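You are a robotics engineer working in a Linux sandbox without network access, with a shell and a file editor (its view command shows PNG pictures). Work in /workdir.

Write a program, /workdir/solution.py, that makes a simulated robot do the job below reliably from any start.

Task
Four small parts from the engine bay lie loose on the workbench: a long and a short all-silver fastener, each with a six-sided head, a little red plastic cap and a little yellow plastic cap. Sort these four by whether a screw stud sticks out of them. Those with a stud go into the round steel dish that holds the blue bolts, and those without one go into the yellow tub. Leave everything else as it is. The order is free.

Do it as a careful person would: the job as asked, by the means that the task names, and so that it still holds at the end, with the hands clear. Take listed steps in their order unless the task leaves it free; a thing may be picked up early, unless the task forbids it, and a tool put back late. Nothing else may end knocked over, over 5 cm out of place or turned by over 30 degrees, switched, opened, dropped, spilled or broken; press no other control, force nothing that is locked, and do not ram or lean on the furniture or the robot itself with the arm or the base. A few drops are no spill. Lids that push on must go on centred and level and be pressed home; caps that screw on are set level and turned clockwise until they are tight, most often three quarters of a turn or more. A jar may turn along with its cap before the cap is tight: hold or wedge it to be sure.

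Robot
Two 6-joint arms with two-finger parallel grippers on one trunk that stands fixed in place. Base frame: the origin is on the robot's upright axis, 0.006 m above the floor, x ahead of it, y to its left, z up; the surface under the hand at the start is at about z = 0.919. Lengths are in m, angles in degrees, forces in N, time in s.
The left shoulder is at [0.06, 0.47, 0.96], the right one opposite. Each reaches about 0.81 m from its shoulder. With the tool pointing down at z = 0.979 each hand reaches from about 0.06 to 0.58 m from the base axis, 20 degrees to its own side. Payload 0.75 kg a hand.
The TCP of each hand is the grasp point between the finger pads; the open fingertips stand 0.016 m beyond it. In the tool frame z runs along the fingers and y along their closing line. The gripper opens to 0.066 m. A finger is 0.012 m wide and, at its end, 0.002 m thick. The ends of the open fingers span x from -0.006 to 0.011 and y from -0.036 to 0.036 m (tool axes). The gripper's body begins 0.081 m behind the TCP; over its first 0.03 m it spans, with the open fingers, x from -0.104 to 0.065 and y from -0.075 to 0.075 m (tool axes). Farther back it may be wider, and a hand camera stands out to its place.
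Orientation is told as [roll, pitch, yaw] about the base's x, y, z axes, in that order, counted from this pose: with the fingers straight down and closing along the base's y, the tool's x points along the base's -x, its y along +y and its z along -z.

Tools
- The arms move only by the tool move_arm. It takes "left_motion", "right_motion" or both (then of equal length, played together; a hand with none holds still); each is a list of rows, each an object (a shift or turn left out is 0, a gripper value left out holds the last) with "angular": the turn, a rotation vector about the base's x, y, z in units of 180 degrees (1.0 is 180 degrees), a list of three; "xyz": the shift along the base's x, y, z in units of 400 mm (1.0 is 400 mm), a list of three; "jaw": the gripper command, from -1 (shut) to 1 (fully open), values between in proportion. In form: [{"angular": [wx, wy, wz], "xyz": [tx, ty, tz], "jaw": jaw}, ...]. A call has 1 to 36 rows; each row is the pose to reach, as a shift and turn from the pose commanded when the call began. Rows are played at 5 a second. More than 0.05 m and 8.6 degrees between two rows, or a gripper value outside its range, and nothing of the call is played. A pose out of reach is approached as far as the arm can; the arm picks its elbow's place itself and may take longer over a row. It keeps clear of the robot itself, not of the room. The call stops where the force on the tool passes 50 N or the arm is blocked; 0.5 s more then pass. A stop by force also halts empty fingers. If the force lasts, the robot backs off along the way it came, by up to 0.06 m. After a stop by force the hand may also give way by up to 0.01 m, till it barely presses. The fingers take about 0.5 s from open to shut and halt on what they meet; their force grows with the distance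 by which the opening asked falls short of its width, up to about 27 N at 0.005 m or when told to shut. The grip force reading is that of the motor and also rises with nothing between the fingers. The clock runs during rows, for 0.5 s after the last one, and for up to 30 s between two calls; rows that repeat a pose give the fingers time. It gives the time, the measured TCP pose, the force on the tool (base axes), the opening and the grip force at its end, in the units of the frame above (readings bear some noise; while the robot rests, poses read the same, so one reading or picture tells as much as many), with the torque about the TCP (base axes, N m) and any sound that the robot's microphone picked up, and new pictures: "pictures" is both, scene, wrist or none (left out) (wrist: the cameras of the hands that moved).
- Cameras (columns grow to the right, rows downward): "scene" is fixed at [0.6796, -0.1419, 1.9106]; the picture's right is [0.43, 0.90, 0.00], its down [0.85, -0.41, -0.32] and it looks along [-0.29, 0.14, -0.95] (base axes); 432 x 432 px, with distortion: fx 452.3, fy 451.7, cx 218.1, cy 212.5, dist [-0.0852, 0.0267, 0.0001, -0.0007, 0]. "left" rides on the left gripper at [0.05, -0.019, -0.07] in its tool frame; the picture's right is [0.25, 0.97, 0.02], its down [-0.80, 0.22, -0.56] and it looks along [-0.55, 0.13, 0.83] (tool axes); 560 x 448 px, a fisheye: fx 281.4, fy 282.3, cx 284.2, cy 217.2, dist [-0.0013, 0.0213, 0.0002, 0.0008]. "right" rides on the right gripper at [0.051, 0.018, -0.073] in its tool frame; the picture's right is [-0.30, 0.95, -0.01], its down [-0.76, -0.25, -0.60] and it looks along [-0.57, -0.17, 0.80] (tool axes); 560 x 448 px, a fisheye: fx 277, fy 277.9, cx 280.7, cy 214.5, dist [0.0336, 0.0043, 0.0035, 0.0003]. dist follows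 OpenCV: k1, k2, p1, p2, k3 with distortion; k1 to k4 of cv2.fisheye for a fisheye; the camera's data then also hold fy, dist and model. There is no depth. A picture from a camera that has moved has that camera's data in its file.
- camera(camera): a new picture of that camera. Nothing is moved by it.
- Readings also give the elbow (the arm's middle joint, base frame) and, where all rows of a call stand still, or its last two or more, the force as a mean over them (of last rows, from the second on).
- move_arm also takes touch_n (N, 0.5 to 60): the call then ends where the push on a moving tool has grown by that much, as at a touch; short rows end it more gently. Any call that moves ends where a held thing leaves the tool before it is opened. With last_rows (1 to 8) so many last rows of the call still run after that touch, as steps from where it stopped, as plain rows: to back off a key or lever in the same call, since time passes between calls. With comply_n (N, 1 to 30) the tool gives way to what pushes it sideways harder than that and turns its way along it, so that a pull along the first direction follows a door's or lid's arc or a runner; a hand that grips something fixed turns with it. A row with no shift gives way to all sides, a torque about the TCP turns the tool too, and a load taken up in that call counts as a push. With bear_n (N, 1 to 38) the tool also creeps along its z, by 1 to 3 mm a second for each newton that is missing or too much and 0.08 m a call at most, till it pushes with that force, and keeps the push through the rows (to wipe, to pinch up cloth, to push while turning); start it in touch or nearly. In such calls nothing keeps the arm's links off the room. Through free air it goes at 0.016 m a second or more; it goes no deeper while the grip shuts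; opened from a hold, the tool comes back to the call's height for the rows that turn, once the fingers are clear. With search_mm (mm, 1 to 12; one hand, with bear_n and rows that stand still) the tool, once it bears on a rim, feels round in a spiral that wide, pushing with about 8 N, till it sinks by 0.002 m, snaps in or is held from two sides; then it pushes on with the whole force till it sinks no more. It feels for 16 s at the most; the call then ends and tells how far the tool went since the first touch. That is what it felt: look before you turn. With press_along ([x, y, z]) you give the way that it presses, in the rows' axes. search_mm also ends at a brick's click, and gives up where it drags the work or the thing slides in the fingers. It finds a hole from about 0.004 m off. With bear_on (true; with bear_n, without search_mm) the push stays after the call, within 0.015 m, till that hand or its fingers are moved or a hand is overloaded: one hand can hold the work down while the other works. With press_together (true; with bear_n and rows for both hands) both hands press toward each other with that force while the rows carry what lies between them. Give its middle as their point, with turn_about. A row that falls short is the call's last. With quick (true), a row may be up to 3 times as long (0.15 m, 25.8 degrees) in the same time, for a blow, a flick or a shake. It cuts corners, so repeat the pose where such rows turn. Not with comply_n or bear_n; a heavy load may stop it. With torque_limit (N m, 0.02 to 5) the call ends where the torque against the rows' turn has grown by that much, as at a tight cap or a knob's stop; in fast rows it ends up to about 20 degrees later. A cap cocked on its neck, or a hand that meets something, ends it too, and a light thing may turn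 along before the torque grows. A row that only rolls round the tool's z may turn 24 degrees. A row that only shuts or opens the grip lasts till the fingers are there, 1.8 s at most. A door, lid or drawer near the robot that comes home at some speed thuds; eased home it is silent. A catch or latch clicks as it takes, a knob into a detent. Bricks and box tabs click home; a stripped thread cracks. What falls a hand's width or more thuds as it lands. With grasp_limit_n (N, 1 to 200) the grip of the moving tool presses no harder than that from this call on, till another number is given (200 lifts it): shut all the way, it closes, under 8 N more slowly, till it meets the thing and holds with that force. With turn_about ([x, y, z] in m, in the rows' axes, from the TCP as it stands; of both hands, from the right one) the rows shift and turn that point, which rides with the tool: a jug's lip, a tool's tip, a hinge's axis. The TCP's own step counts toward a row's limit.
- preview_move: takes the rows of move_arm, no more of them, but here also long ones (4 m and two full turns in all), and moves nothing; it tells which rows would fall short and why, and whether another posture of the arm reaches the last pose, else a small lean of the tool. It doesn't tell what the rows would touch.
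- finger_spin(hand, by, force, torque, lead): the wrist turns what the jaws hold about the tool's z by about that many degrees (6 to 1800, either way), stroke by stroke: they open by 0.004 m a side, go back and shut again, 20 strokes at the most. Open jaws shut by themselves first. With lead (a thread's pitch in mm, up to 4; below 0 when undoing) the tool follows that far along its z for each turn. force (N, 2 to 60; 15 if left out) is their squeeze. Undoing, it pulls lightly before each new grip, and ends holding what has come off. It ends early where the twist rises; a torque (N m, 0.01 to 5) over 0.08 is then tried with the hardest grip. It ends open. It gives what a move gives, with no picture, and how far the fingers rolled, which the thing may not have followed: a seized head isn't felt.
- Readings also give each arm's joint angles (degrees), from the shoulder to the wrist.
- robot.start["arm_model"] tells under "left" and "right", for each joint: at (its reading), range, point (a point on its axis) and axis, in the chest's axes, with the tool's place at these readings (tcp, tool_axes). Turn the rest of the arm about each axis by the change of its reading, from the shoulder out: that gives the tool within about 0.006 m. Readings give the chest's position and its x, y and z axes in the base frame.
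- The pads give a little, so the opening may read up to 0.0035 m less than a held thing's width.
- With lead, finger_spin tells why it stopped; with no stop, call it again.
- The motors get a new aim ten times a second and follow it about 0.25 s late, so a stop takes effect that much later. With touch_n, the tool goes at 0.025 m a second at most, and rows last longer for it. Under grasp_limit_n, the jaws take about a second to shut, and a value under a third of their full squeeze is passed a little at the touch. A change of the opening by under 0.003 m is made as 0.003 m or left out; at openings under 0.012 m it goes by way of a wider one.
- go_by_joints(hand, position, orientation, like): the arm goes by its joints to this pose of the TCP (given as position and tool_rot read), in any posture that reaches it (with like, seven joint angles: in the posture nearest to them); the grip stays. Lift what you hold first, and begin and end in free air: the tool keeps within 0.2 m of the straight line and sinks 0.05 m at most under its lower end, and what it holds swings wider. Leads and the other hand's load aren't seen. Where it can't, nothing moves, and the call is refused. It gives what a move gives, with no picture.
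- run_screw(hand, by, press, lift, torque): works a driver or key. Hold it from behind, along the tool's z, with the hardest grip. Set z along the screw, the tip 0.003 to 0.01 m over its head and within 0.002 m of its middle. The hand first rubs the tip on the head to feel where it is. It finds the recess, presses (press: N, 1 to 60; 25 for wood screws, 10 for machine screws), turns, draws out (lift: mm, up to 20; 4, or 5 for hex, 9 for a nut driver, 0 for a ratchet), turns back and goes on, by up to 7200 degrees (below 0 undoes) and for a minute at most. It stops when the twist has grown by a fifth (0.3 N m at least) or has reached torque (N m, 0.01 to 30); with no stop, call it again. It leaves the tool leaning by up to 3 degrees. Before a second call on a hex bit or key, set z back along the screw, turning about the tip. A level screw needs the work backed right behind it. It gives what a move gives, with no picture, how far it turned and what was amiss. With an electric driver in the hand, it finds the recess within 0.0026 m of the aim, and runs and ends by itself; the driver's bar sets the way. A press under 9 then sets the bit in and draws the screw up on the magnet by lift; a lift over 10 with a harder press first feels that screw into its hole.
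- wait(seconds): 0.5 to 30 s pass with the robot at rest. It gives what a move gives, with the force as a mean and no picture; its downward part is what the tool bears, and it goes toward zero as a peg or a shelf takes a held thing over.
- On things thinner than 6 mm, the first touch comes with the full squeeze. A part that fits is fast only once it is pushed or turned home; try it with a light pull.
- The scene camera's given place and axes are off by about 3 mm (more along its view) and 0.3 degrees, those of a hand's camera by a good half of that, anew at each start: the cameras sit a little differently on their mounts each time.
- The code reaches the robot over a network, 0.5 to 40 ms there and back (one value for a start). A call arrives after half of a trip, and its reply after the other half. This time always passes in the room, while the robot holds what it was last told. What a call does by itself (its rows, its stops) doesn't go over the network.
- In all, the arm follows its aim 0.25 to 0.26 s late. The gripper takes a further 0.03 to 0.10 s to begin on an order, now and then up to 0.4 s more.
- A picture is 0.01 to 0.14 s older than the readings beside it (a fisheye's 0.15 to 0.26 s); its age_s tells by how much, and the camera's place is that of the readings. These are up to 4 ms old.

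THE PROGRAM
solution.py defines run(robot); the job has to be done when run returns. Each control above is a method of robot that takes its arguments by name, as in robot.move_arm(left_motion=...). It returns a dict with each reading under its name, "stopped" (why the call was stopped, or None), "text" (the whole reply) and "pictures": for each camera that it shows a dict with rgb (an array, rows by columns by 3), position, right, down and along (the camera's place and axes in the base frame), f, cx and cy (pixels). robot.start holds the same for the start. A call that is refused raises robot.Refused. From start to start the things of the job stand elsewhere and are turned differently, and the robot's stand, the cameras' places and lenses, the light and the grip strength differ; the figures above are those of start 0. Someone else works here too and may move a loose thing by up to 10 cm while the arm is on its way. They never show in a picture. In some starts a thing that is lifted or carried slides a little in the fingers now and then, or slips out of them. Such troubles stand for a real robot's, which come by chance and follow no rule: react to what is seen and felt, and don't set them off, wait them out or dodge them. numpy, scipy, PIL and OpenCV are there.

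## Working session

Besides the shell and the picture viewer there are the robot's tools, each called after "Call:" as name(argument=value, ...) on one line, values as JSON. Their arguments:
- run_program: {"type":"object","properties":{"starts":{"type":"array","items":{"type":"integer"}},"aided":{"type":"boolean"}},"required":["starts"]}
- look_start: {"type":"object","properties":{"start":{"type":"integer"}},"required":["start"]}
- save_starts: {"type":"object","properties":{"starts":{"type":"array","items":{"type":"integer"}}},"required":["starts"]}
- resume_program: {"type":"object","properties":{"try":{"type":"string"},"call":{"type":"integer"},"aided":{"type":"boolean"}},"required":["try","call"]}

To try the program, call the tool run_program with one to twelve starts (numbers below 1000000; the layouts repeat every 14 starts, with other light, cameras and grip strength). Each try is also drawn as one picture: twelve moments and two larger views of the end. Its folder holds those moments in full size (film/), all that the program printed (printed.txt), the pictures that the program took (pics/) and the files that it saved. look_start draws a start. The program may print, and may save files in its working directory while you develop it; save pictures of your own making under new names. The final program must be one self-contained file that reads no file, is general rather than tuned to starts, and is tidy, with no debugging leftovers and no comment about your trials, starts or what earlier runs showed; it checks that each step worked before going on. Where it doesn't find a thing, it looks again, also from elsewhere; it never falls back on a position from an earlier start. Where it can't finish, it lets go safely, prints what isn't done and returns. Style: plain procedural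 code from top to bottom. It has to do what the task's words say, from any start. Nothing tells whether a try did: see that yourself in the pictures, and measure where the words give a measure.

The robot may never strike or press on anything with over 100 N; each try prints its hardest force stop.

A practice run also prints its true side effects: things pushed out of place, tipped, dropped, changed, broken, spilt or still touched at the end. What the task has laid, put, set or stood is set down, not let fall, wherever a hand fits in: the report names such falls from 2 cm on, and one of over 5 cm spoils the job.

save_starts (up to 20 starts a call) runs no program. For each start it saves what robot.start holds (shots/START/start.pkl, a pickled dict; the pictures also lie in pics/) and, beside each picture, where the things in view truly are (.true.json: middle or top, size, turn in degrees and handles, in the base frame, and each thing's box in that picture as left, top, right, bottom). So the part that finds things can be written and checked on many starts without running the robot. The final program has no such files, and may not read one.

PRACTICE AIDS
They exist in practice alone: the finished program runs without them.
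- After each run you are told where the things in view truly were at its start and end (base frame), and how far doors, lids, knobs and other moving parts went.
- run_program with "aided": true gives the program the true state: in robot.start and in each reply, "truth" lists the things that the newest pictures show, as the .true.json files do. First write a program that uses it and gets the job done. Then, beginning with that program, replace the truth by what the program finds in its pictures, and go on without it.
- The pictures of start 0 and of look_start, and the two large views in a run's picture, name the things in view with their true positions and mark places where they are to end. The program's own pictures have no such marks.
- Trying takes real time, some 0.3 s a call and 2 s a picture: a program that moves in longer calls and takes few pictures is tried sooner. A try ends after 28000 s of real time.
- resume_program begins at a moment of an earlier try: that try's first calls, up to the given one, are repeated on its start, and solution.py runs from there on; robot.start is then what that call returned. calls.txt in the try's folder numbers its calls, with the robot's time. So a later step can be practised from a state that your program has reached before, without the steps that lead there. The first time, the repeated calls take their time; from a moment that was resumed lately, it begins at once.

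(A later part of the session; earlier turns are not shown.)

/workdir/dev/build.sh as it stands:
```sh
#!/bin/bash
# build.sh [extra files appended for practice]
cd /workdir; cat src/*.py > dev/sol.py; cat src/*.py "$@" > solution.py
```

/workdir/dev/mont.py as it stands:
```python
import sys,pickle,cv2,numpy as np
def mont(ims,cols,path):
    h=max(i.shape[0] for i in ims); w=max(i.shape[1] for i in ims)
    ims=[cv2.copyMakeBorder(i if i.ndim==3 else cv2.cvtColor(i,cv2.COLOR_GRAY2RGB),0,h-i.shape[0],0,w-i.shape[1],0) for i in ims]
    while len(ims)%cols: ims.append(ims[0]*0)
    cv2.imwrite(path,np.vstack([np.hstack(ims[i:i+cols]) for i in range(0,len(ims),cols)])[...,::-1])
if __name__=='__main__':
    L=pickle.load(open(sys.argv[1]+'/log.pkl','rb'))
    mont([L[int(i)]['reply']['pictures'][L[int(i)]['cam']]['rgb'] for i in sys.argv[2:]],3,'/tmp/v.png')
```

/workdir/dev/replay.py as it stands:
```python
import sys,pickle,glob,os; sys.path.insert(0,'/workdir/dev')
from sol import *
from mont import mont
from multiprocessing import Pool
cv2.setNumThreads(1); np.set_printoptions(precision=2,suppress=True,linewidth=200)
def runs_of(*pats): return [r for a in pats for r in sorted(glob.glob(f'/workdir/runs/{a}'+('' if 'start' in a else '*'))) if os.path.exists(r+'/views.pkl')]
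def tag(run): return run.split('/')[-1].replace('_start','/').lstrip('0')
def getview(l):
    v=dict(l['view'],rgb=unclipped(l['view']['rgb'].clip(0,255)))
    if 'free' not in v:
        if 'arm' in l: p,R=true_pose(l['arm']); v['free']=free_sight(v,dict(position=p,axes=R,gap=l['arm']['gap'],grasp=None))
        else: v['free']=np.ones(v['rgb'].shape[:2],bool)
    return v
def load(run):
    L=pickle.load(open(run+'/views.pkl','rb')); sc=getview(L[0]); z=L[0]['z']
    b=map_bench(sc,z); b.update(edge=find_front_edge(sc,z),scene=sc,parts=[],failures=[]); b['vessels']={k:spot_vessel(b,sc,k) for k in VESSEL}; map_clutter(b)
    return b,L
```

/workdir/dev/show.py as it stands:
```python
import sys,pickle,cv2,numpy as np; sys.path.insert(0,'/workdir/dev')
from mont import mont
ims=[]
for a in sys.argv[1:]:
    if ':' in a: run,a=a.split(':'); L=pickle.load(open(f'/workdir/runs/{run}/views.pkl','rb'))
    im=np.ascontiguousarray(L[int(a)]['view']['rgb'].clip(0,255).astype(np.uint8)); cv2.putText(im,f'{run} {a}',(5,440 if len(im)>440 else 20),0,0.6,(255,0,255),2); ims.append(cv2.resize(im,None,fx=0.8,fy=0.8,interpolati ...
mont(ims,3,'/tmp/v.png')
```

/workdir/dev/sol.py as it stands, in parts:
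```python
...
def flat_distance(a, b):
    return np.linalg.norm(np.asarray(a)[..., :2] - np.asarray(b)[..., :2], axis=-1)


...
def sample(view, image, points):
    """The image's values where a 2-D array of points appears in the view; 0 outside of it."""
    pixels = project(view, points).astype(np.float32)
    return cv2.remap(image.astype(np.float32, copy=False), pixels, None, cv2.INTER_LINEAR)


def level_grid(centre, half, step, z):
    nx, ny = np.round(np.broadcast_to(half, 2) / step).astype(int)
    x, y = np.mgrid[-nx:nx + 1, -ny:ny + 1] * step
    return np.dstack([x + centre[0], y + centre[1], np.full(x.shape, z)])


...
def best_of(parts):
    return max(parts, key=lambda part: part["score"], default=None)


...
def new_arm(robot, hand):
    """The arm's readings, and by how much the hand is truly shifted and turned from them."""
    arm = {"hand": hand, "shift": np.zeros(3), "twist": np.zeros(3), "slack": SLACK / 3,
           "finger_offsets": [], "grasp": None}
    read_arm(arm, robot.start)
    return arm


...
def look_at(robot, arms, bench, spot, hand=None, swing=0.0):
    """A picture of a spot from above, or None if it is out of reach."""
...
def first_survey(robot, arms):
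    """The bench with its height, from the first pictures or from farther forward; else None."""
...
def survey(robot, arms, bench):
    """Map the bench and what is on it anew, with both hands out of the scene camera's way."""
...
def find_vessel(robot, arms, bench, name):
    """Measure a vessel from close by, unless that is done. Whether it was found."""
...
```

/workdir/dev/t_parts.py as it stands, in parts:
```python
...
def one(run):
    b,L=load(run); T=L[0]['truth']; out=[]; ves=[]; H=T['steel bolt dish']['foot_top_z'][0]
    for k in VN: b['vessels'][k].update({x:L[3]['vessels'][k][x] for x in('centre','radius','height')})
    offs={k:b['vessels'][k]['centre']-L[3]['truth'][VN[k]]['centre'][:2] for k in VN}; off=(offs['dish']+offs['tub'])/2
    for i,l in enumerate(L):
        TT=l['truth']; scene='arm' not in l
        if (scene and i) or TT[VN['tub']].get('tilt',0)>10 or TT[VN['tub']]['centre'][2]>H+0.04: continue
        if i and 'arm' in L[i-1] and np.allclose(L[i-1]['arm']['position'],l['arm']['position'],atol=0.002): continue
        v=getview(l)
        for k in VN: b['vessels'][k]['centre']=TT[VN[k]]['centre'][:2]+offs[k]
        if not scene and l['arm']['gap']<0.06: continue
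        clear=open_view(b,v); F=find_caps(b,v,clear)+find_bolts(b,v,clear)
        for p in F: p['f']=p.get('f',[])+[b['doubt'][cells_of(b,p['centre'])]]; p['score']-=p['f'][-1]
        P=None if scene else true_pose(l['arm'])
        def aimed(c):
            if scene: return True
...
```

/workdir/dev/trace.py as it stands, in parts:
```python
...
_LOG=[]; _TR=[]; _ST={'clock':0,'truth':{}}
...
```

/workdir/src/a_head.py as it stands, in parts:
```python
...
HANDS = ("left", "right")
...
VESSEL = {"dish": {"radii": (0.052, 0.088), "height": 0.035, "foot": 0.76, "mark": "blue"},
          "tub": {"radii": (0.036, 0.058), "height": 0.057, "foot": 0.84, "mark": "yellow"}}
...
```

Call:
run_program(starts=[31,36,38,39,40,41], aided=true)

```text
start 31: the program ran to its end; ended at 271 s after 190 calls; force stops 0; side effects: none; picture: runs/011_start31/film.png
truly, at the start (base frame, m): long flange bolt middle [0.355, 0.077, 0.839], turned -96.0 degrees; steel bolt dish middle [0.332, 0.237, 0.849], turned 105.0 degrees; flange bolt middle [0.457, -0.028, 0.838], turned -67.0 degrees; red blanking cap middle [0.396, -0.088, 0.841], turned -144.0 degrees; yellow bolt tub middle [0.406, -0.194, 0.862], turned 38.0 degrees; yellow blanking cap middle [0.473, 0.082, 0.84], turned -88.0 degrees; blue wing bolt middle [0.299, 0.227, 0.843], turned 105.0 degrees; blue wing bolt middle [0.323, 0.228, 0.843], turned 105.0 degrees; blue wing bolt middle [0.344, 0.239, 0.843], turned 105.0 degrees; blue wing bolt middle [0.367, 0.24, 0.843], turned 105.0 degrees; brake fluid test pen middle [0.603, 0.02, 0.843], turned -111.0 degrees; relay tester key middle [0.637, 0.219, 0.862], slid to -0.0 (shut 0.0, open 0.001)
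truly, at the end (base frame, m): long flange bolt middle [0.332, 0.269, 0.843], turned -14.0 degrees; steel bolt dish middle [0.332, 0.237, 0.849], turned 105.0 degrees; flange bolt middle [0.358, 0.206, 0.842], turned -83.0 degrees; red blanking cap middle [0.387, -0.195, 0.845], turned 170.0 degrees; yellow bolt tub middle [0.406, -0.194, 0.862], turned 38.0 degrees; yellow blanking cap middle [0.413, -0.203, 0.846], turned 13.0 degrees; blue wing bolt middle [0.299, 0.227, 0.843], turned 105.0 degrees; blue wing bolt middle [0.344, 0.239, 0.843], turned 105.0 degrees; blue wing bolt middle [0.323, 0.228, 0.843], turned 105.0 degrees; blue wing bolt middle [0.367, 0.24, 0.843], turned 105.0 degrees; new blue fifteen amp fuse middle [0.556, 0.454, 0.848], turned -103.0 degrees; fifteen amp spare fuse holder middle [0.556, 0.454, 0.839], turned -103.0 degrees; bench vice jaw middle [0.349, -0.808, 0.901], slid to 0.0 (shut 0.0, open 0.078); bench vice screw bar middle [0.277, -0.813, 0.878], turned to 0.0 degrees (shut 0.0, open 200.0); new air filter middle [0.544, 0.623, 0.862], turned -73.0 degrees; fuse tester key middle [0.608, 0.358, 0.862], slid to -0.0 (shut 0.0, open 0.001)
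truly, parts that move: relay tester key slides from 0 (shut) to 1 (open) mm: -0 at the start, -0 to -0 on the way, -0 at the end; fuse tester key slides from 0 (shut) to 1 (open) mm: -0 at the start, -0 to -0 on the way, -0 at the end; bench vice jaw slides from 0 (shut) to 78 (open) mm: 0 at the start, 0 to 0 on the way, 0 at the end; bench vice screw bar turns from 0 (shut) to 200 (open) degrees: 0 at the start, 0 to 0 on the way, 0 at the end; left workbench drawer slides from 0 (shut) to 551 (open) mm: 0 at the start, 0 to 0 on the way, 0 at the end; middle workbench drawer slides from 0 (shut) to 551 (open) mm: 0 at the start, 0 to 0 on the way, 0 at the end; test pen key slides from 0 (shut) to 1 (open) mm: -0 at the start, -0 to -0 on the way, -0 at the end
Both caps are in the tub.
Both bolts are in the dish.
calls 190 looks 32 clock 270.5 picks ++++ relays 0 stops 0

start 36: the program ran to its end; ended at 797 s after 515 calls; force stops 0; side effects: none; picture: runs/011_start36/film.png
truly, at the start (base frame, m): long flange bolt middle [0.465, -0.117, 0.937], turned 15.0 degrees; steel bolt dish middle [0.552, 0.048, 0.947], turned -141.0 degrees; flange bolt middle [0.704, -0.199, 0.935], turned 21.0 degrees; red blanking cap middle [0.474, -0.272, 0.938], turned -23.0 degrees; yellow bolt tub middle [0.609, -0.437, 0.957], turned -69.0 degrees; yellow blanking cap middle [0.553, -0.259, 0.937], turned 110.0 degrees; new air filter middle [0.685, 0.46, 0.962], turned -85.0 degrees
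truly, at the end (base frame, m): long flange bolt middle [0.519, 0.034, 0.941], turned 119.0 degrees; steel bolt dish middle [0.552, 0.048, 0.947], turned -141.0 degrees; flange bolt middle [0.704, -0.199, 0.935], turned 21.0 degrees; red blanking cap middle [0.625, -0.445, 0.942], turned -84.0 degrees; yellow bolt tub middle [0.609, -0.437, 0.957], turned -69.0 degrees; yellow blanking cap middle [0.615, -0.413, 0.941], turned 155.0 degrees
truly, parts that move: relay tester key slides from 0 (shut) to 2 (open) mm: -0 at the start, -0 to -0 on the way, -0 at the end; fuse tester key slides from 0 (shut) to 2 (open) mm: -0 at the start, -0 to -0 on the way, -0 at the end; middle workbench drawer slides from 0 (shut) to 610 (open) mm: 0 at the start, 0 to 0 on the way, 0 at the end; charger dial turns from -60 (shut) to 60 (open) degrees: -60 at the start, -60 to -60 on the way, -60 at the end; test pen key slides from 0 (shut) to 2 (open) mm: -0 at the start, -0 to -0 on the way, -0 at the end; left workbench drawer slides from 0 (shut) to 610 (open) mm: 0 at the start, 0 to 0 on the way, 0 at the end; bath start key slides from 0 (shut) to 2 (open) mm: -0 at the start, -0 to -0 on the way, -0 at the end; right workbench drawer slides from 0 (shut) to 610 (open) mm: 0 at the start, 0 to 0 on the way, 0 at the end
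Both caps are in the tub.
Not done: 1 of the 2 bolts not seen to arrive in the dish.
calls 515 looks 125 clock 796.9 picks ++++ relays 1 stops 0

start 38: the program ran to its end; ended at 274 s after 202 calls; force stops 0; side effects: none; picture: runs/011_start38/film.png
truly, at the start (base frame, m): long flange bolt middle [0.434, 0.034, 0.919], turned 0.0 degrees; steel bolt dish middle [0.408, 0.257, 0.929], turned 64.0 degrees; flange bolt middle [0.502, 0.039, 0.917], turned 93.0 degrees; red blanking cap middle [0.387, -0.081, 0.92], turned -40.0 degrees; yellow bolt tub middle [0.476, -0.267, 0.943], turned -57.0 degrees; yellow blanking cap middle [0.35, 0.076, 0.919], turned 69.0 degrees; blue wing bolt middle [0.395, 0.257, 0.923], turned 64.0 degrees; blue wing bolt middle [0.375, 0.271, 0.923], turned 64.0 degrees; blue wing bolt middle [0.418, 0.25, 0.923], turned 64.0 degrees; blue wing bolt middle [0.438, 0.236, 0.923], turned 64.0 degrees; test pen key middle [0.642, 0.128, 0.934], slid to -0.0 (shut 0.0, open 0.002); brake fluid test pen middle [0.644, 0.062, 0.923], turned -88.0 degrees
truly, at the end (base frame, m): long flange bolt middle [0.429, 0.278, 0.923], turned -62.0 degrees; steel bolt dish middle [0.408, 0.257, 0.929], turned 64.0 degrees; flange bolt middle [0.384, 0.23, 0.921], turned 100.0 degrees; red blanking cap middle [0.406, -0.284, 0.924], turned -73.0 degrees; yellow bolt tub middle [0.426, -0.279, 0.943], turned -56.0 degrees; yellow blanking cap middle [0.439, -0.273, 0.923], turned 37.0 degrees; blue wing bolt middle [0.375, 0.271, 0.923], turned 64.0 degrees; blue wing bolt middle [0.395, 0.257, 0.923], turned 64.0 degrees; blue wing bolt middle [0.418, 0.25, 0.923], turned 64.0 degrees; bench vice jaw middle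 [0.212, -0.822, 0.986], slid to 0.0 (shut 0.0, open 0.084); blue wing bolt middle [0.438, 0.236, 0.923], turned 64.0 degrees; bench vice screw bar middle [0.133, -0.818, 0.961], turned to 0.0 degrees (shut 0.0, open 200.0); new blue fifteen amp fuse middle [0.602, 0.574, 0.928], turned -34.0 degrees
truly, parts that move: test pen key slides from 0 (shut) to 2 (open) mm: -0 at the start, -0 to -0 on the way, -0 at the end; bench vice jaw slides from 0 (shut) to 84 (open) mm: 0 at the start, 0 to 0 on the way, 0 at the end; fuse tester key slides from 0 (shut) to 2 (open) mm: -0 at the start, -0 to -0 on the way, -0 at the end; relay tester key slides from 0 (shut) to 2 (open) mm: -0 at the start, -0 to -0 on the way, -0 at the end; charger dial turns from -60 (shut) to 60 (open) degrees: -60 at the start, -60 to -60 on the way, -60 at the end; middle workbench drawer slides from 0 (shut) to 595 (open) mm: 0 at the start, 0 to 0 on the way, 0 at the end; bench vice screw bar turns from 0 (shut) to 200 (open) degrees: 0 at the start, 0 to 0 on the way, 0 at the end
Both caps are in the tub.
Both bolts are in the dish.
calls 202 looks 32 clock 273.9 picks ++++ relays 0 stops 0

start 39: the program ran to its end; ended at 308 s after 231 calls; force stops 0; side effects: none; picture: runs/011_start39/film.png
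truly, at the start (base frame, m): long flange bolt middle [0.49, -0.013, 0.908], turned -44.0 degrees; steel bolt dish middle [0.441, 0.165, 0.92], turned 144.0 degrees; flange bolt middle [0.582, -0.16, 0.907], turned 110.0 degrees; red blanking cap middle [0.336, -0.293, 0.909], turned -63.0 degrees; yellow bolt tub middle [0.542, -0.306, 0.93], turned -25.0 degrees; yellow blanking cap middle [0.422, -0.191, 0.908], turned -162.0 degrees; new blue fifteen amp fuse middle [0.581, 0.327, 0.918], turned -88.0 degrees; fifteen amp spare fuse holder middle [0.581, 0.327, 0.908], turned -88.0 degrees; new air filter middle [0.64, 0.51, 0.933], turned 92.0 degrees; blue wing bolt middle [0.466, 0.19, 0.913], turned 144.0 degrees; blue wing bolt middle [0.449, 0.173, 0.913], turned 144.0 degrees; brake fluid test pen middle [0.61, -0.08, 0.912], turned -66.0 degrees; blue wing bolt middle [0.438, 0.152, 0.913], turned 144.0 degrees; blue wing bolt middle [0.421, 0.135, 0.913], turned 144.0 degrees; red charger clamp middle [0.656, -0.424, 0.91], turned -85.0 degrees; black charger clamp middle [0.683, -0.226, 0.91], turned -73.0 degrees
truly, at the end (base frame, m): long flange bolt middle [0.428, 0.186, 0.913], turned -90.0 degrees; steel bolt dish middle [0.441, 0.165, 0.92], turned 144.0 degrees; flange bolt middle [0.405, 0.176, 0.911], turned 134.0 degrees; red blanking cap middle [0.556, -0.294, 0.914], turned -63.0 degrees; yellow bolt tub middle [0.542, -0.306, 0.93], turned -25.0 degrees; yellow blanking cap middle [0.532, -0.323, 0.913], turned -148.0 degrees; blue wing bolt middle [0.466, 0.19, 0.913], turned 144.0 degrees; new blue fifteen amp fuse middle [0.581, 0.327, 0.918], turned -88.0 degrees; blue wing bolt middle [0.449, 0.173, 0.913], turned 144.0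 degrees; fifteen amp spare fuse holder middle [0.581, 0.327, 0.908], turned -88.0 degrees; blue wing bolt middle [0.438, 0.152, 0.913], turned 144.0 degrees; blue wing bolt middle [0.421, 0.135, 0.913], turned 144.0 degrees
truly, parts that move: relay tester key slides from 0 (shut) to 2 (open) mm: -0 at the start, -0 to -0 on the way, -0 at the end; fuse tester key slides from 0 (shut) to 2 (open) mm: -0 at the start, -0 to -0 on the way, -0 at the end; charger dial turns from -60 (shut) to 60 (open) degrees: -60 at the start, -60 to -60 on the way, -60 at the end; bath start key slides from 0 (shut) to 2 (open) mm: -0 at the start, -0 to -0 on the way, -0 at the end; test pen key slides from 0 (shut) to 2 (open) mm: -0 at the start, -0 to -0 on the way, -0 at the end
Both caps are in the tub.
Both bolts are in the dish.
calls 231 looks 37 clock 308.1 picks +++++ relays 1 stops 0

start 40: the program ran to its end; ended at 290 s after 196 calls; force stops 0; side effects: none; picture: runs/011_start40/film.png
truly, at the start (base frame, m): long flange bolt middle [0.453, 0.085, 0.923], turned 81.0 degrees; steel bolt dish middle [0.476, -0.327, 0.935], turned 107.0 degrees; flange bolt middle [0.343, -0.07, 0.922], turned 121.0 degrees; red blanking cap middle [0.402, -0.173, 0.925], turned -16.0 degrees; yellow bolt tub middle [0.5, 0.238, 0.947], turned -170.0 degrees; yellow blanking cap middle [0.428, -0.129, 0.924], turned 39.0 degrees; blue wing bolt middle [0.443, -0.339, 0.928], turned 107.0 degrees; blue wing bolt middle [0.466, -0.336, 0.928], turned 107.0 degrees; blue wing bolt middle [0.487, -0.325, 0.928], turned 107.0 degrees; blue wing bolt middle [0.51, -0.323, 0.928], turned 107.0 degrees; brake fluid test pen middle [0.572, 0.01, 0.927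], turned -58.0 degrees; red charger clamp middle [0.573, -0.433, 0.925], turned -93.0 degrees; new blue fifteen amp fuse middle [0.676, 0.395, 0.933], turned -87.0 degrees; black charger clamp middle [0.67, -0.269, 0.925], turned -96.0 degrees
truly, at the end (base frame, m): long flange bolt middle [0.454, -0.303, 0.928], turned -18.0 degrees; steel bolt dish middle [0.476, -0.327, 0.935], turned 107.0 degrees; flange bolt middle [0.491, -0.365, 0.926], turned -59.0 degrees; red blanking cap middle [0.491, 0.238, 0.932], turned 35.0 degrees; yellow bolt tub middle [0.5, 0.238, 0.947], turned -170.0 degrees; yellow blanking cap middle [0.516, 0.249, 0.931], turned -29.0 degrees; blue wing bolt middle [0.443, -0.339, 0.928], turned 107.0 degrees; blue wing bolt middle [0.466, -0.336, 0.928], turned 107.0 degrees; blue wing bolt middle [0.487, -0.325, 0.928], turned 107.0 degrees; blue wing bolt middle [0.51, -0.323, 0.928], turned 107.0 degrees; red charger clamp middle [0.573, -0.433, 0.925], turned -93.0 degrees
truly, parts that move: middle workbench drawer slides from 0 (shut) to 606 (open) mm: 0 at the start, 0 to 0 on the way, 0 at the end; charger dial turns from -60 (shut) to 60 (open) degrees: -60 at the start, -60 to -60 on the way, -60 at the end; fuse tester key slides from 0 (shut) to 2 (open) mm: -0 at the start, -0 to -0 on the way, -0 at the end; relay tester key slides from 0 (shut) to 2 (open) mm: -0 at the start, -0 to -0 on the way, -0 at the end; left workbench drawer slides from 0 (shut) to 606 (open) mm: 0 at the start, 0 to 0 on the way, 0 at the end; test pen key slides from 0 (shut) to 2 (open) mm: -0 at the start, -0 to -0 on the way, -0 at the end
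Both caps are in the tub.
Both bolts are in the dish.
calls 196 looks 32 clock 290.1 picks ++++ relays 0 stops 0

start 41: the program ran to its end; ended at 339 s after 243 calls; force stops 0; side effects: none; picture: runs/011_start41/film.png
truly, at the start (base frame, m): long flange bolt middle [0.525, 0.106, 0.892], turned -52.0 degrees; steel bolt dish middle [0.384, 0.137, 0.904], turned -87.0 degrees; flange bolt middle [0.578, -0.044, 0.891], turned 35.0 degrees; red blanking cap middle [0.404, 0.027, 0.894], turned 71.0 degrees; yellow bolt tub middle [0.508, -0.165, 0.917], turned 63.0 degrees; yellow blanking cap middle [0.513, 0.007, 0.893], turned -71.0 degrees; blue wing bolt middle [0.349, 0.141, 0.897], turned -87.0 degrees; blue wing bolt middle [0.373, 0.138, 0.897], turned -87.0 degrees; blue wing bolt middle [0.396, 0.144, 0.897], turned -87.0 degrees; blue wing bolt middle [0.419, 0.141, 0.897], turned -87.0 degrees
truly, at the end (base frame, m): long flange bolt middle [0.412, 0.112, 0.897], turned 18.0 degrees; steel bolt dish middle [0.384, 0.137, 0.904], turned -87.0 degrees; flange bolt middle [0.363, 0.108, 0.895], turned 118.0 degrees; red blanking cap middle [0.516, -0.155, 0.898], turned 71.0 degrees; yellow bolt tub middle [0.508, -0.165, 0.917], turned 63.0 degrees; yellow blanking cap middle [0.492, -0.186, 0.9], turned -37.0 degrees; bench vice jaw middle [0.281, -0.829, 0.958], slid to 0.0 (shut 0.0, open 0.082); bench vice screw bar middle [0.204, -0.824, 0.934], turned to 0.0 degrees (shut 0.0, open 200.0); blue wing bolt middle [0.349, 0.141, 0.897], turned -87.0 degrees; blue wing bolt middle [0.373, 0.138, 0.897], turned -87.0 degrees; blue wing bolt middle [0.396, 0.144, 0.897], turned -87.0 degrees; blue wing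 bolt middle [0.419, 0.141, 0.897], turned -87.0 degrees
truly, parts that move: bench vice jaw slides from 0 (shut) to 82 (open) mm: 0 at the start, 0 to 0 on the way, 0 at the end; relay tester key slides from 0 (shut) to 2 (open) mm: -0 at the start, -0 to -0 on the way, -0 at the end; test pen key slides from 0 (shut) to 2 (open) mm: -0 at the start, -0 to -0 on the way, -0 at the end; bench vice screw bar turns from 0 (shut) to 200 (open) degrees: 0 at the start, 0 to 0 on the way, 0 at the end; fuse tester key slides from 0 (shut) to 2 (open) mm: -0 at the start, -0 to -0 on the way, -0 at the end
Both caps are in the tub.
Both bolts are in the dish.
calls 243 looks 40 clock 339.3 picks +++++ relays 1 stops 0
```

```bash
cd /workdir && grep -E "SEARCH|WAY|PICK" runs/011_start36/trace.txt | cut -c1-110 | tail -8; grep -B1 -E "bolt \[ (69|70)[0-9.]* -(19|20)" runs/011_start36/trace.txt | grep -oE "look [0-9]+ \w+ at [^]]*\] q [0-9.]*|bolt \[ (69|70)[0-9.]* -(19|20)[^']*" | paste - - | awk '{k=$NF $(NF-4); if(k!=p) print; p=k}' | head -20
```

```text
[ 151.1 #115] SEARCH bolt [ 454.1 -113.1] yaw 15 size 38.0 sc 0.84
[ 151.1 #115] WAY ('right', False)
[ 168.9 #131] PICK True
[ 203.9 #160] SEARCH bolt [411.9  -1.4] yaw 60 size 38.0 sc 0.89
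[ 203.9 #160] WAY ('left', True)
[ 234.7 #181] PICK True
[ 537.8 #364] SEARCH None
[ 791.9 #514] SEARCH None
look 1 left at [500.9  84.2 134.6] q 0.85	bolt [ 701.9 -191.8] yaw 222 size 22.0 sc 0.68
look 17 right at [ 439.2 -120.8  128.9] q 0.87	bolt [ 701.9 -191.8] yaw 216 size 24.0 sc 0.66
look 23 right at [392.  -25.6 119.8] q 0.80	bolt [ 702.6 -191.8] yaw 222 size 22.0 sc 0.69
look 30 right at [335.7 -29.2 132.1] q 0.73	bolt [ 701.9 -191.8] yaw 222 size 22.0 sc 0.67
look 79 right at [ 618.  -254.3  125.7] q 0.81	bolt [ 703.4 -205.8] yaw 108 size 20.0 sc 0.60
look 89 right at [ 597.7 -298.4  120. ] q 0.86	bolt [ 704.2 -207. ] yaw 78 size 20.0 sc 0.60
```

```bash
cd /workdir && grep -E " look (3[0-9]|8[0-3]) " runs/011_start36/trace.txt | cut -c1-66; grep -A1 -E " look (3[0-3]) " runs/011_start36/trace.txt | grep known | cut -c1-400;  python dev/show.py 011_start36:29 31 32 33 79 80
```

```text
[ 269.1 #206] look 30 right at [335.7 -29.2 132.1] q 0.73 shift [1
[ 274.2 #209] look 31 right at [ 612.9 -251.2  133.9] q 0.86 shift
[ 278.6 #212] look 32 right at [ 403.7 -151.2  117.1] q 0.80 shift
[ 281.5 #215] look 33 right at [369.1 -92.3 132.2] q 0.69 shift [1
[ 286.2 #218] look 34 right at [ 624.2 -220.4  133.5] q 0.84 shift
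[ 290.6 #221] look 35 right at [ 388.6 -172.8  119. ] q 0.78 shift
[ 293.7 #224] look 36 right at [353.8 -57.3 133.4] q 0.73 shift [1
[ 304.1 #228] look 37 left at [642.5 200.9 135.4] q 0.84 shift [-1
[ 314.8 #232] look 38 right at [ 563.3 -201.5  133.9] q 0.86 shift
[ 318.1 #235] look 39 right at [ 510.5 -207.1  130.3] q 0.89 shift
[ 548.4 #370] look 80 right at [ 676.1 -369.6  127.1] q 0.87 shift
[ 551.7 #373] look 81 right at [ 642.1 -234.4  126.2] q 0.81 shift
[ 555.6 #376] look 82 right at [ 511.7 -136.2  105.5] q 0.83 shift
[ 559.5 #379] look 83 right at [380.7 -88.7 119.2] q 0.77 shift [ 
[ 269.1 #206]   known ['bolt [ 675.2 -228.1] yaw 84 size 30.0 sc 0.69', 'bolt [371.5 -87.9] yaw 108 size 38.0 sc 0.68', 'bolt [ 701.9 -191.8] yaw 222 size 22.0 sc 0.67', 'bolt [ 396.7 -152.6] yaw 87 size 26.0 sc 0.68', 'bolt [741.1 158.9] yaw 288 size 26.0 sc 0.63']
[ 274.2 #209]   known ['bolt [371.5 -87.9] yaw 108 size 38.0 sc 0.68', 'bolt [ 701.9 -191.8] yaw 222 size 22.0 sc 0.67', 'bolt [ 396.7 -152.6] yaw 87 size 26.0 sc 0.68', 'bolt [741.1 158.9] yaw 288 size 26.0 sc 0.63', 'bolt [ 676.9 -228.5] yaw 84 size 30.0 sc 0.68']
[ 278.6 #212]   known ['bolt [371.5 -87.9] yaw 108 size 38.0 sc 0.68', 'bolt [ 701.9 -191.8] yaw 222 size 22.0 sc 0.67', 'bolt [741.1 158.9] yaw 288 size 26.0 sc 0.63', 'bolt [ 676.9 -228.5] yaw 84 size 30.0 sc 0.68', 'bolt [362.4 -50.1] yaw 90 size 32.0 sc 0.65', 'bolt [ 377.8 -174.7] yaw 282 size 42.0 sc 0.66']
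[ 281.5 #215]   known ['bolt [ 701.9 -191.8] yaw 222 size 22.0 sc 0.67', 'bolt [741.1 158.9] yaw 288 size 26.0 sc 0.63', 'bolt [ 676.9 -228.5] yaw 84 size 30.0 sc 0.68', 'bolt [362.4 -50.1] yaw 90 size 32.0 sc 0.65', 'bolt [ 377.8 -174.7] yaw 282 size 42.0 sc 0.66']
```

View /tmp/v.png

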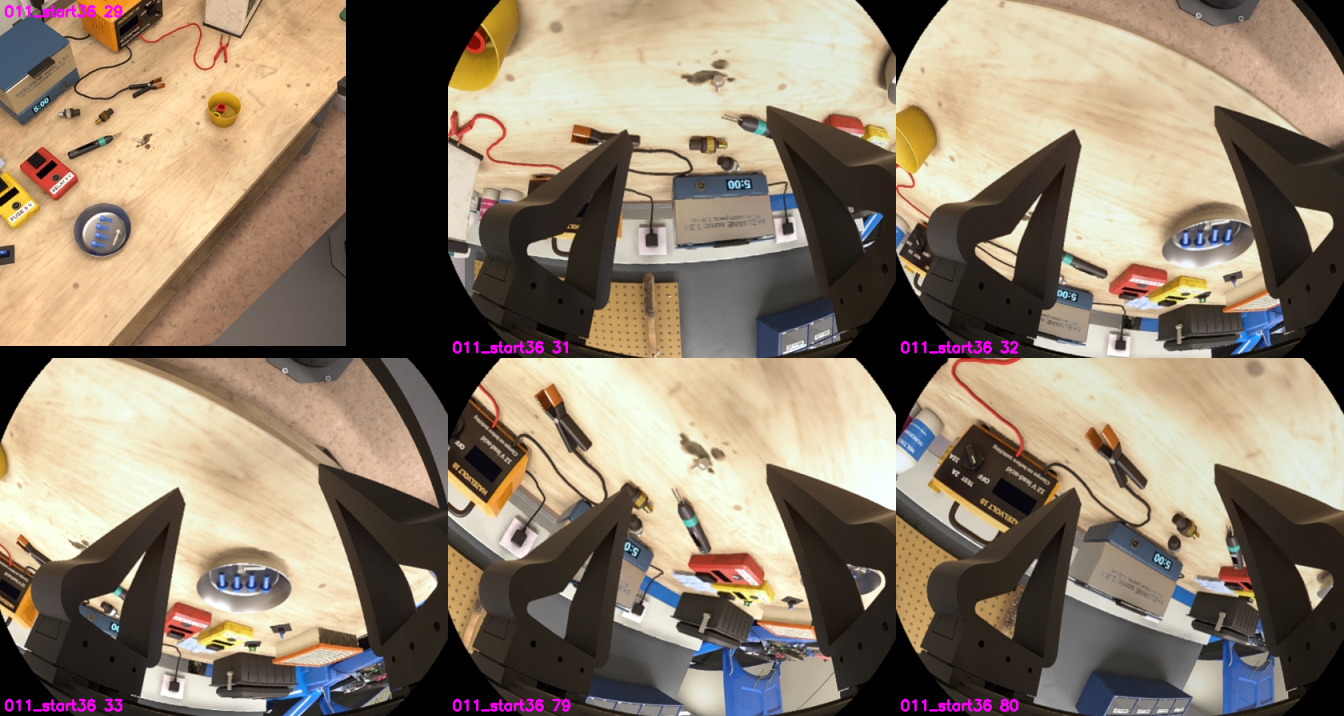

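```bash
cd /workdir/dev && cat t_parts.py; cat > t_zoom.py <<'E'
from replay import *
ims=[]
for run in runs_of(*sys.argv[2:]):
    L=pickle.load(open(run+'/views.pkl','rb')); c=np.array(eval(sys.argv[1])); n=0
    for i,l in enumerate(L):
        v=l['view']
        if (i==0 or (v['model']=='fisheye' and flat_distance(v['position'],c)<0.1)) and n<7:
            n+=1
            g=level_grid(c,0.04,0.00035,l['z']+0.005); im=sample(v,v['rgb'],g).clip(0,255).astype(np.uint8); cv2.putText(im,f'{tag(run)} {i}',(3,14),0,0.5,(255,0,255),1); ims.append(im)
mont(ims,6,'/tmp/v.png')
E
OMP_NUM_THREADS=1 python t_zoom.py "(0.69,-0.2)" 006_start8 011_start36
```

```text
from replay import *
KIND={'long flange bolt':'bolt','flange bolt':'bolt','red blanking cap':'cap','yellow blanking cap':'cap'}
VN={'dish':'steel bolt dish','tub':'yellow bolt tub'}
def one(run):
    b,L=load(run); T=L[0]['truth']; out=[]; ves=[]; H=T['steel bolt dish']['foot_top_z'][0]
    for k in VN: b['vessels'][k].update({x:L[3]['vessels'][k][x] for x in('centre','radius','height')})
    offs={k:b['vessels'][k]['centre']-L[3]['truth'][VN[k]]['centre'][:2] for k in VN}; off=(offs['dish']+offs['tub'])/2
    for i,l in enumerate(L):
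        TT=l['truth']; scene='arm' not in l
        if (scene and i) or TT[VN['tub']].get('tilt',0)>10 or TT[VN['tub']]['centre'][2]>H+0.04: continue
        if i and 'arm' in L[i-1] and np.allclose(L[i-1]['arm']['position'],l['arm']['position'],atol=0.002): continue
        v=getview(l)
        for k in VN: b['vessels'][k]['centre']=TT[VN[k]]['centre'][:2]+offs[k]
        if not scene and l['arm']['gap']<0.06: continue
        clear=open_view(b,v); F=find_caps(b,v,clear)+find_bolts(b,v,clear)
        for p in F: p['f']=p.get('f',[])+[b['doubt'][cells_of(b,p['centre'])]]; p['score']-=p['f'][-1]
        P=None if scene else true_pose(l['arm'])
        def aimed(c):
            if scene: return True
            r=(np.r_[c,b['z']]-P[0])@P[1]; return abs(r[1])<0.03 and -0.03<r[0]<0.05
        def rec(p,**k): out.append(dict(p,scene=scene,tag=tag(run)+f'/{i}',crop=sample(v,v['rgb'],level_grid(p['centre'],0.04,0.0007,b['z']+0.005)).clip(0,255).astype(np.uint8),**k))
        for n,kind in KIND.items():
            t=TT[n]; c=t['centre'][:2]+off; a=np.radians(t['yaw'])
            if kind=='bolt': c=c-0.23*t['size'][0]*np.array([np.cos(a),np.sin(a)])
            if t['centre'][2]>H+0.02 or any(flat_distance(c,x['centre'])<x['radius'] for x in b['vessels'].values()): continue
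            near=[p for p in F if p['kind']==kind and flat_distance(p['centre'],c)<0.03]; F=[p for p in F if not any(p is q for q in near)]
            p=best_of(near)
            if p is None:
                if aimed(c): rec(dict(kind=kind,centre=c,score=0),cls='miss',aim=True)
                continue
            dy=(np.degrees(p['yaw'])-t['yaw']+180)%360-180 if kind=='bolt' else 0
            rec(p,cls='good' if scene or flat_distance(p['centre'],c)<0.008 and abs(dy)<15 else 'bad',aim=aimed(c),dy=dy,ds=1000*(p.get('length',2*p.get('radius',0))-t['size'][0]))
        for p in F: rec(p,cls='false',aim=aimed(p['centre']))
    return out
if __name__=='__main__':
    kind=sys.argv[1]; runs=runs_of(*sys.argv[2:])
    if runs: D=sum(Pool(2).map(one,runs,1),[]); pickle.dump(D,open('/tmp/D.pkl','wb'))
    D=[d for d in pickle.load(open('/tmp/D.pkl','rb')) if d['kind']==kind]
    def show(ds):
        r=[]
        for d in ds:
            im=d['crop'].copy(); cv2.putText(im,f"{d['tag']} {d['score']:.2f}{'*' if d['aim'] else ''}",(1,10),0,0.38,(255,0,255),1); cv2.putText(im,' '.join(f"{x:.2f}" for x in d.get('f',[])),(1,110),0,0.33,(0,0,255),1); r.append(im)
        return r+[np.zeros((115,115,3),np.uint8)]*(-len(r)%11)
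    for c in('good','miss','false'): print('scene',c,np.round(sorted(d['score'] for d in D if d['scene'] and d['cls']==c and (c!='false' or d['score']>0.55)),2))
    D=[d for d in D if not d['scene']]
    S=lambda c,s=-1:sorted([d for d in D if d['cls']==c],key=lambda d:s*d['score'])
    print({c:len(S(c)) for c in('good','bad','miss','false')}); g=[d for d in S('good',1) if d['aim']]
    print('aimed',len(g),'yaw sd %.1f size %.1f+-%.1f'%(np.std([d['dy'] for d in g]),np.mean([d['ds'] for d in g]),np.std([d['ds'] for d in g])),'min score',np.round(sorted(d['score'] for d in g)[:10],2))
    mont(show(S('false')[:22])+show(g[:11])+show(S('bad')[:5]+S('miss')[:6]),11,f'/tmp/{kind}.png')
```

View /tmp/v.png

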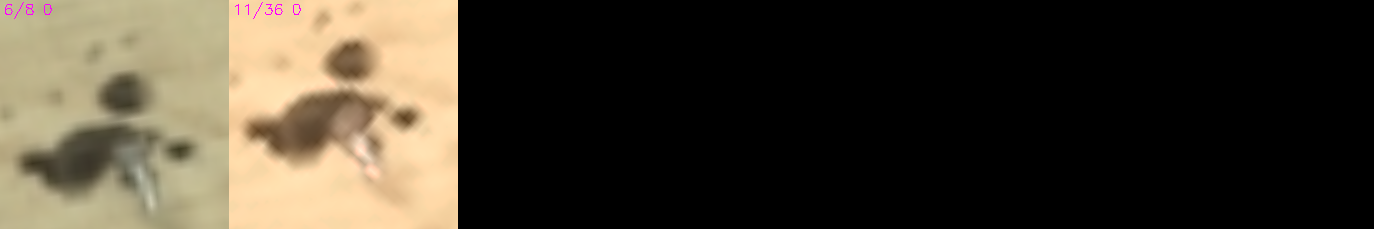

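```bash
cd /workdir/dev && sed -i 's/c)<0.1))/c)<0.165))/; s/n<7/n<9/' t_zoom.py && OMP_NUM_THREADS=1 python t_zoom.py "(0.69,-0.2)" 006_start8 011_start36; grep -E "PICK|grasp .*bolt" ../runs/006_start8/trace.txt | cut -c1-140 | tail -8
```

```text
[ 115.8 #99]   grasp right bolt [ 706.3 -191.6] yaw 18 size 24.0 sc 0.76 cost 0.84 [ 18. -42.   0.] width 13.8 0.1s
[ 119.3 #103]   grasp right bolt [ 704.  -192.4] yaw 18 size 28.0 sc 0.77 cost 0.84 [ 18. -42.   0.] width 14.8 0.1s
[ 132.7 #117] PICK True
[ 173.7 #155]   grasp left bolt [ 463.5 -111.9] yaw 12 size 40.0 sc 0.85 cost 3.74 [-18. -48. -16.] width 19.0 0.1s
[ 173.7 #155]   grasp right bolt [ 463.5 -111.9] yaw 12 size 40.0 sc 0.85 cost 0.06 [12. -6. -0.] width 19.2 0.1s
[ 176.8 #158]   grasp right bolt [ 463.5 -112.2] yaw 15 size 40.0 sc 0.87 cost 0.05 [15. -6.  0.] width 19.2 0.1s
[ 180.9 #162]   grasp right bolt [ 462.  -112.3] yaw 12 size 42.0 sc 0.86 cost 0.06 [12. -6. -0.] width 20.2 0.1s
[ 195.1 #178] PICK True
```

View /tmp/v.png

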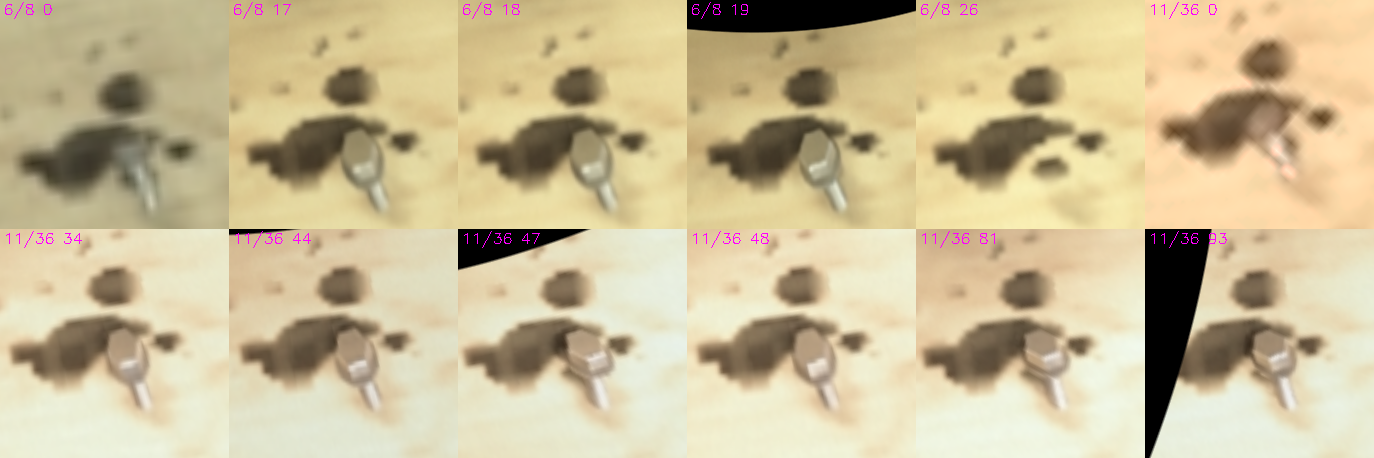

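```bash
cd /workdir && cat > dev/collect3.py <<'E'


def _collect(robot):
    arms = {hand: new_arm(robot, hand) for hand in HANDS}
    bench = first_survey(robot, arms)
    survey(robot, arms, bench)
    for name in VESSEL: find_vessel(robot, arms, bench, name)
    T=_ST['truth']; off=np.mean([bench['vessels'][k]['centre']-T[n]['centre'][:2] for k,n in(('dish','steel bolt dish'),('tub','yellow bolt tub'))],0)
    spots=[T[n]['centre'][:2]+off for n in ('flange bolt','long flange bolt')]
    for k in range(4):
        if k>=2:
            h=[p for p in bench['parts'] if p['kind']=='bolt' and all(flat_distance(p['centre'],s)>0.04 for s in spots)]
            if not h: break
            spots.append(best_of(h)['centre'])
        for swing in (0.9,0,-0.9):
            if look_at(robot,arms,bench,spots[k],swing=swing): _LOG[-1].update(spot=spots[k],k=k,swing=swing)
_run=_collect
E
dev/build.sh dev/trace.py dev/collect3.py; sed -n 1,58p src/b_pictures.py
```

```text
# ---------------------------------------------------------------- pictures

def turn(vector):
    return Rotation.from_rotvec(vector).as_matrix()


def turn_between(start, end):
    return Rotation.from_matrix(end @ start.T).as_rotvec()


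def flat_distance(a, b):
    return np.linalg.norm(np.asarray(a)[..., :2] - np.asarray(b)[..., :2], axis=-1)


def blur(image, sigma):
    return cv2.GaussianBlur(image.astype(np.float32), (0, 0), sigma)


def disc(radius):
    return cv2.getStructuringElement(cv2.MORPH_ELLIPSE, (2 * radius + 1, 2 * radius + 1))


def grow(mask, radius):
    return cv2.dilate(mask.astype(np.uint8), disc(radius)) > 0


def shrink(mask, radius):
    return ~grow(~mask, radius)


def peak(scores):
    return np.unravel_index(scores.argmax(), scores.shape)


def sharpest(contrast, lengths, widths):
    """The lengths near the given ones with the most contrast, taken over ever smaller widths."""
    for width in widths:
        simplex = np.vstack([lengths, lengths + 0.002 * np.eye(len(lengths))])
        lengths = optimize.minimize(lambda x, w: -contrast(x, w), lengths, (width,), "Nelder-Mead",
                                    options={"initial_simplex": simplex}).x
    return lengths


def unclipped(rgb):
    """The picture with its overexposed channels filled in as they would be on wood."""
    clipped = rgb > 250
    sound = rgb[blur(rgb, 1.5).max(2) < 245]
    wood = np.median(sound[sound[:, 1] >= np.percentile(sound[:, 1], 85)], axis=0)
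    return np.where(clipped, np.maximum(rgb, rgb[..., 2:] * wood / wood[2]), rgb).astype(np.float32)


def as_view(picture):
    axes = np.array([picture["right"], picture["down"], picture["along"]]).T
    return dict(picture, axes=Rotation.from_matrix(axes).as_matrix(),
                position=np.array(picture["position"]), rgb=unclipped(picture["rgb"]),
                free=np.ones(picture["rgb"].shape[:2], bool))
```

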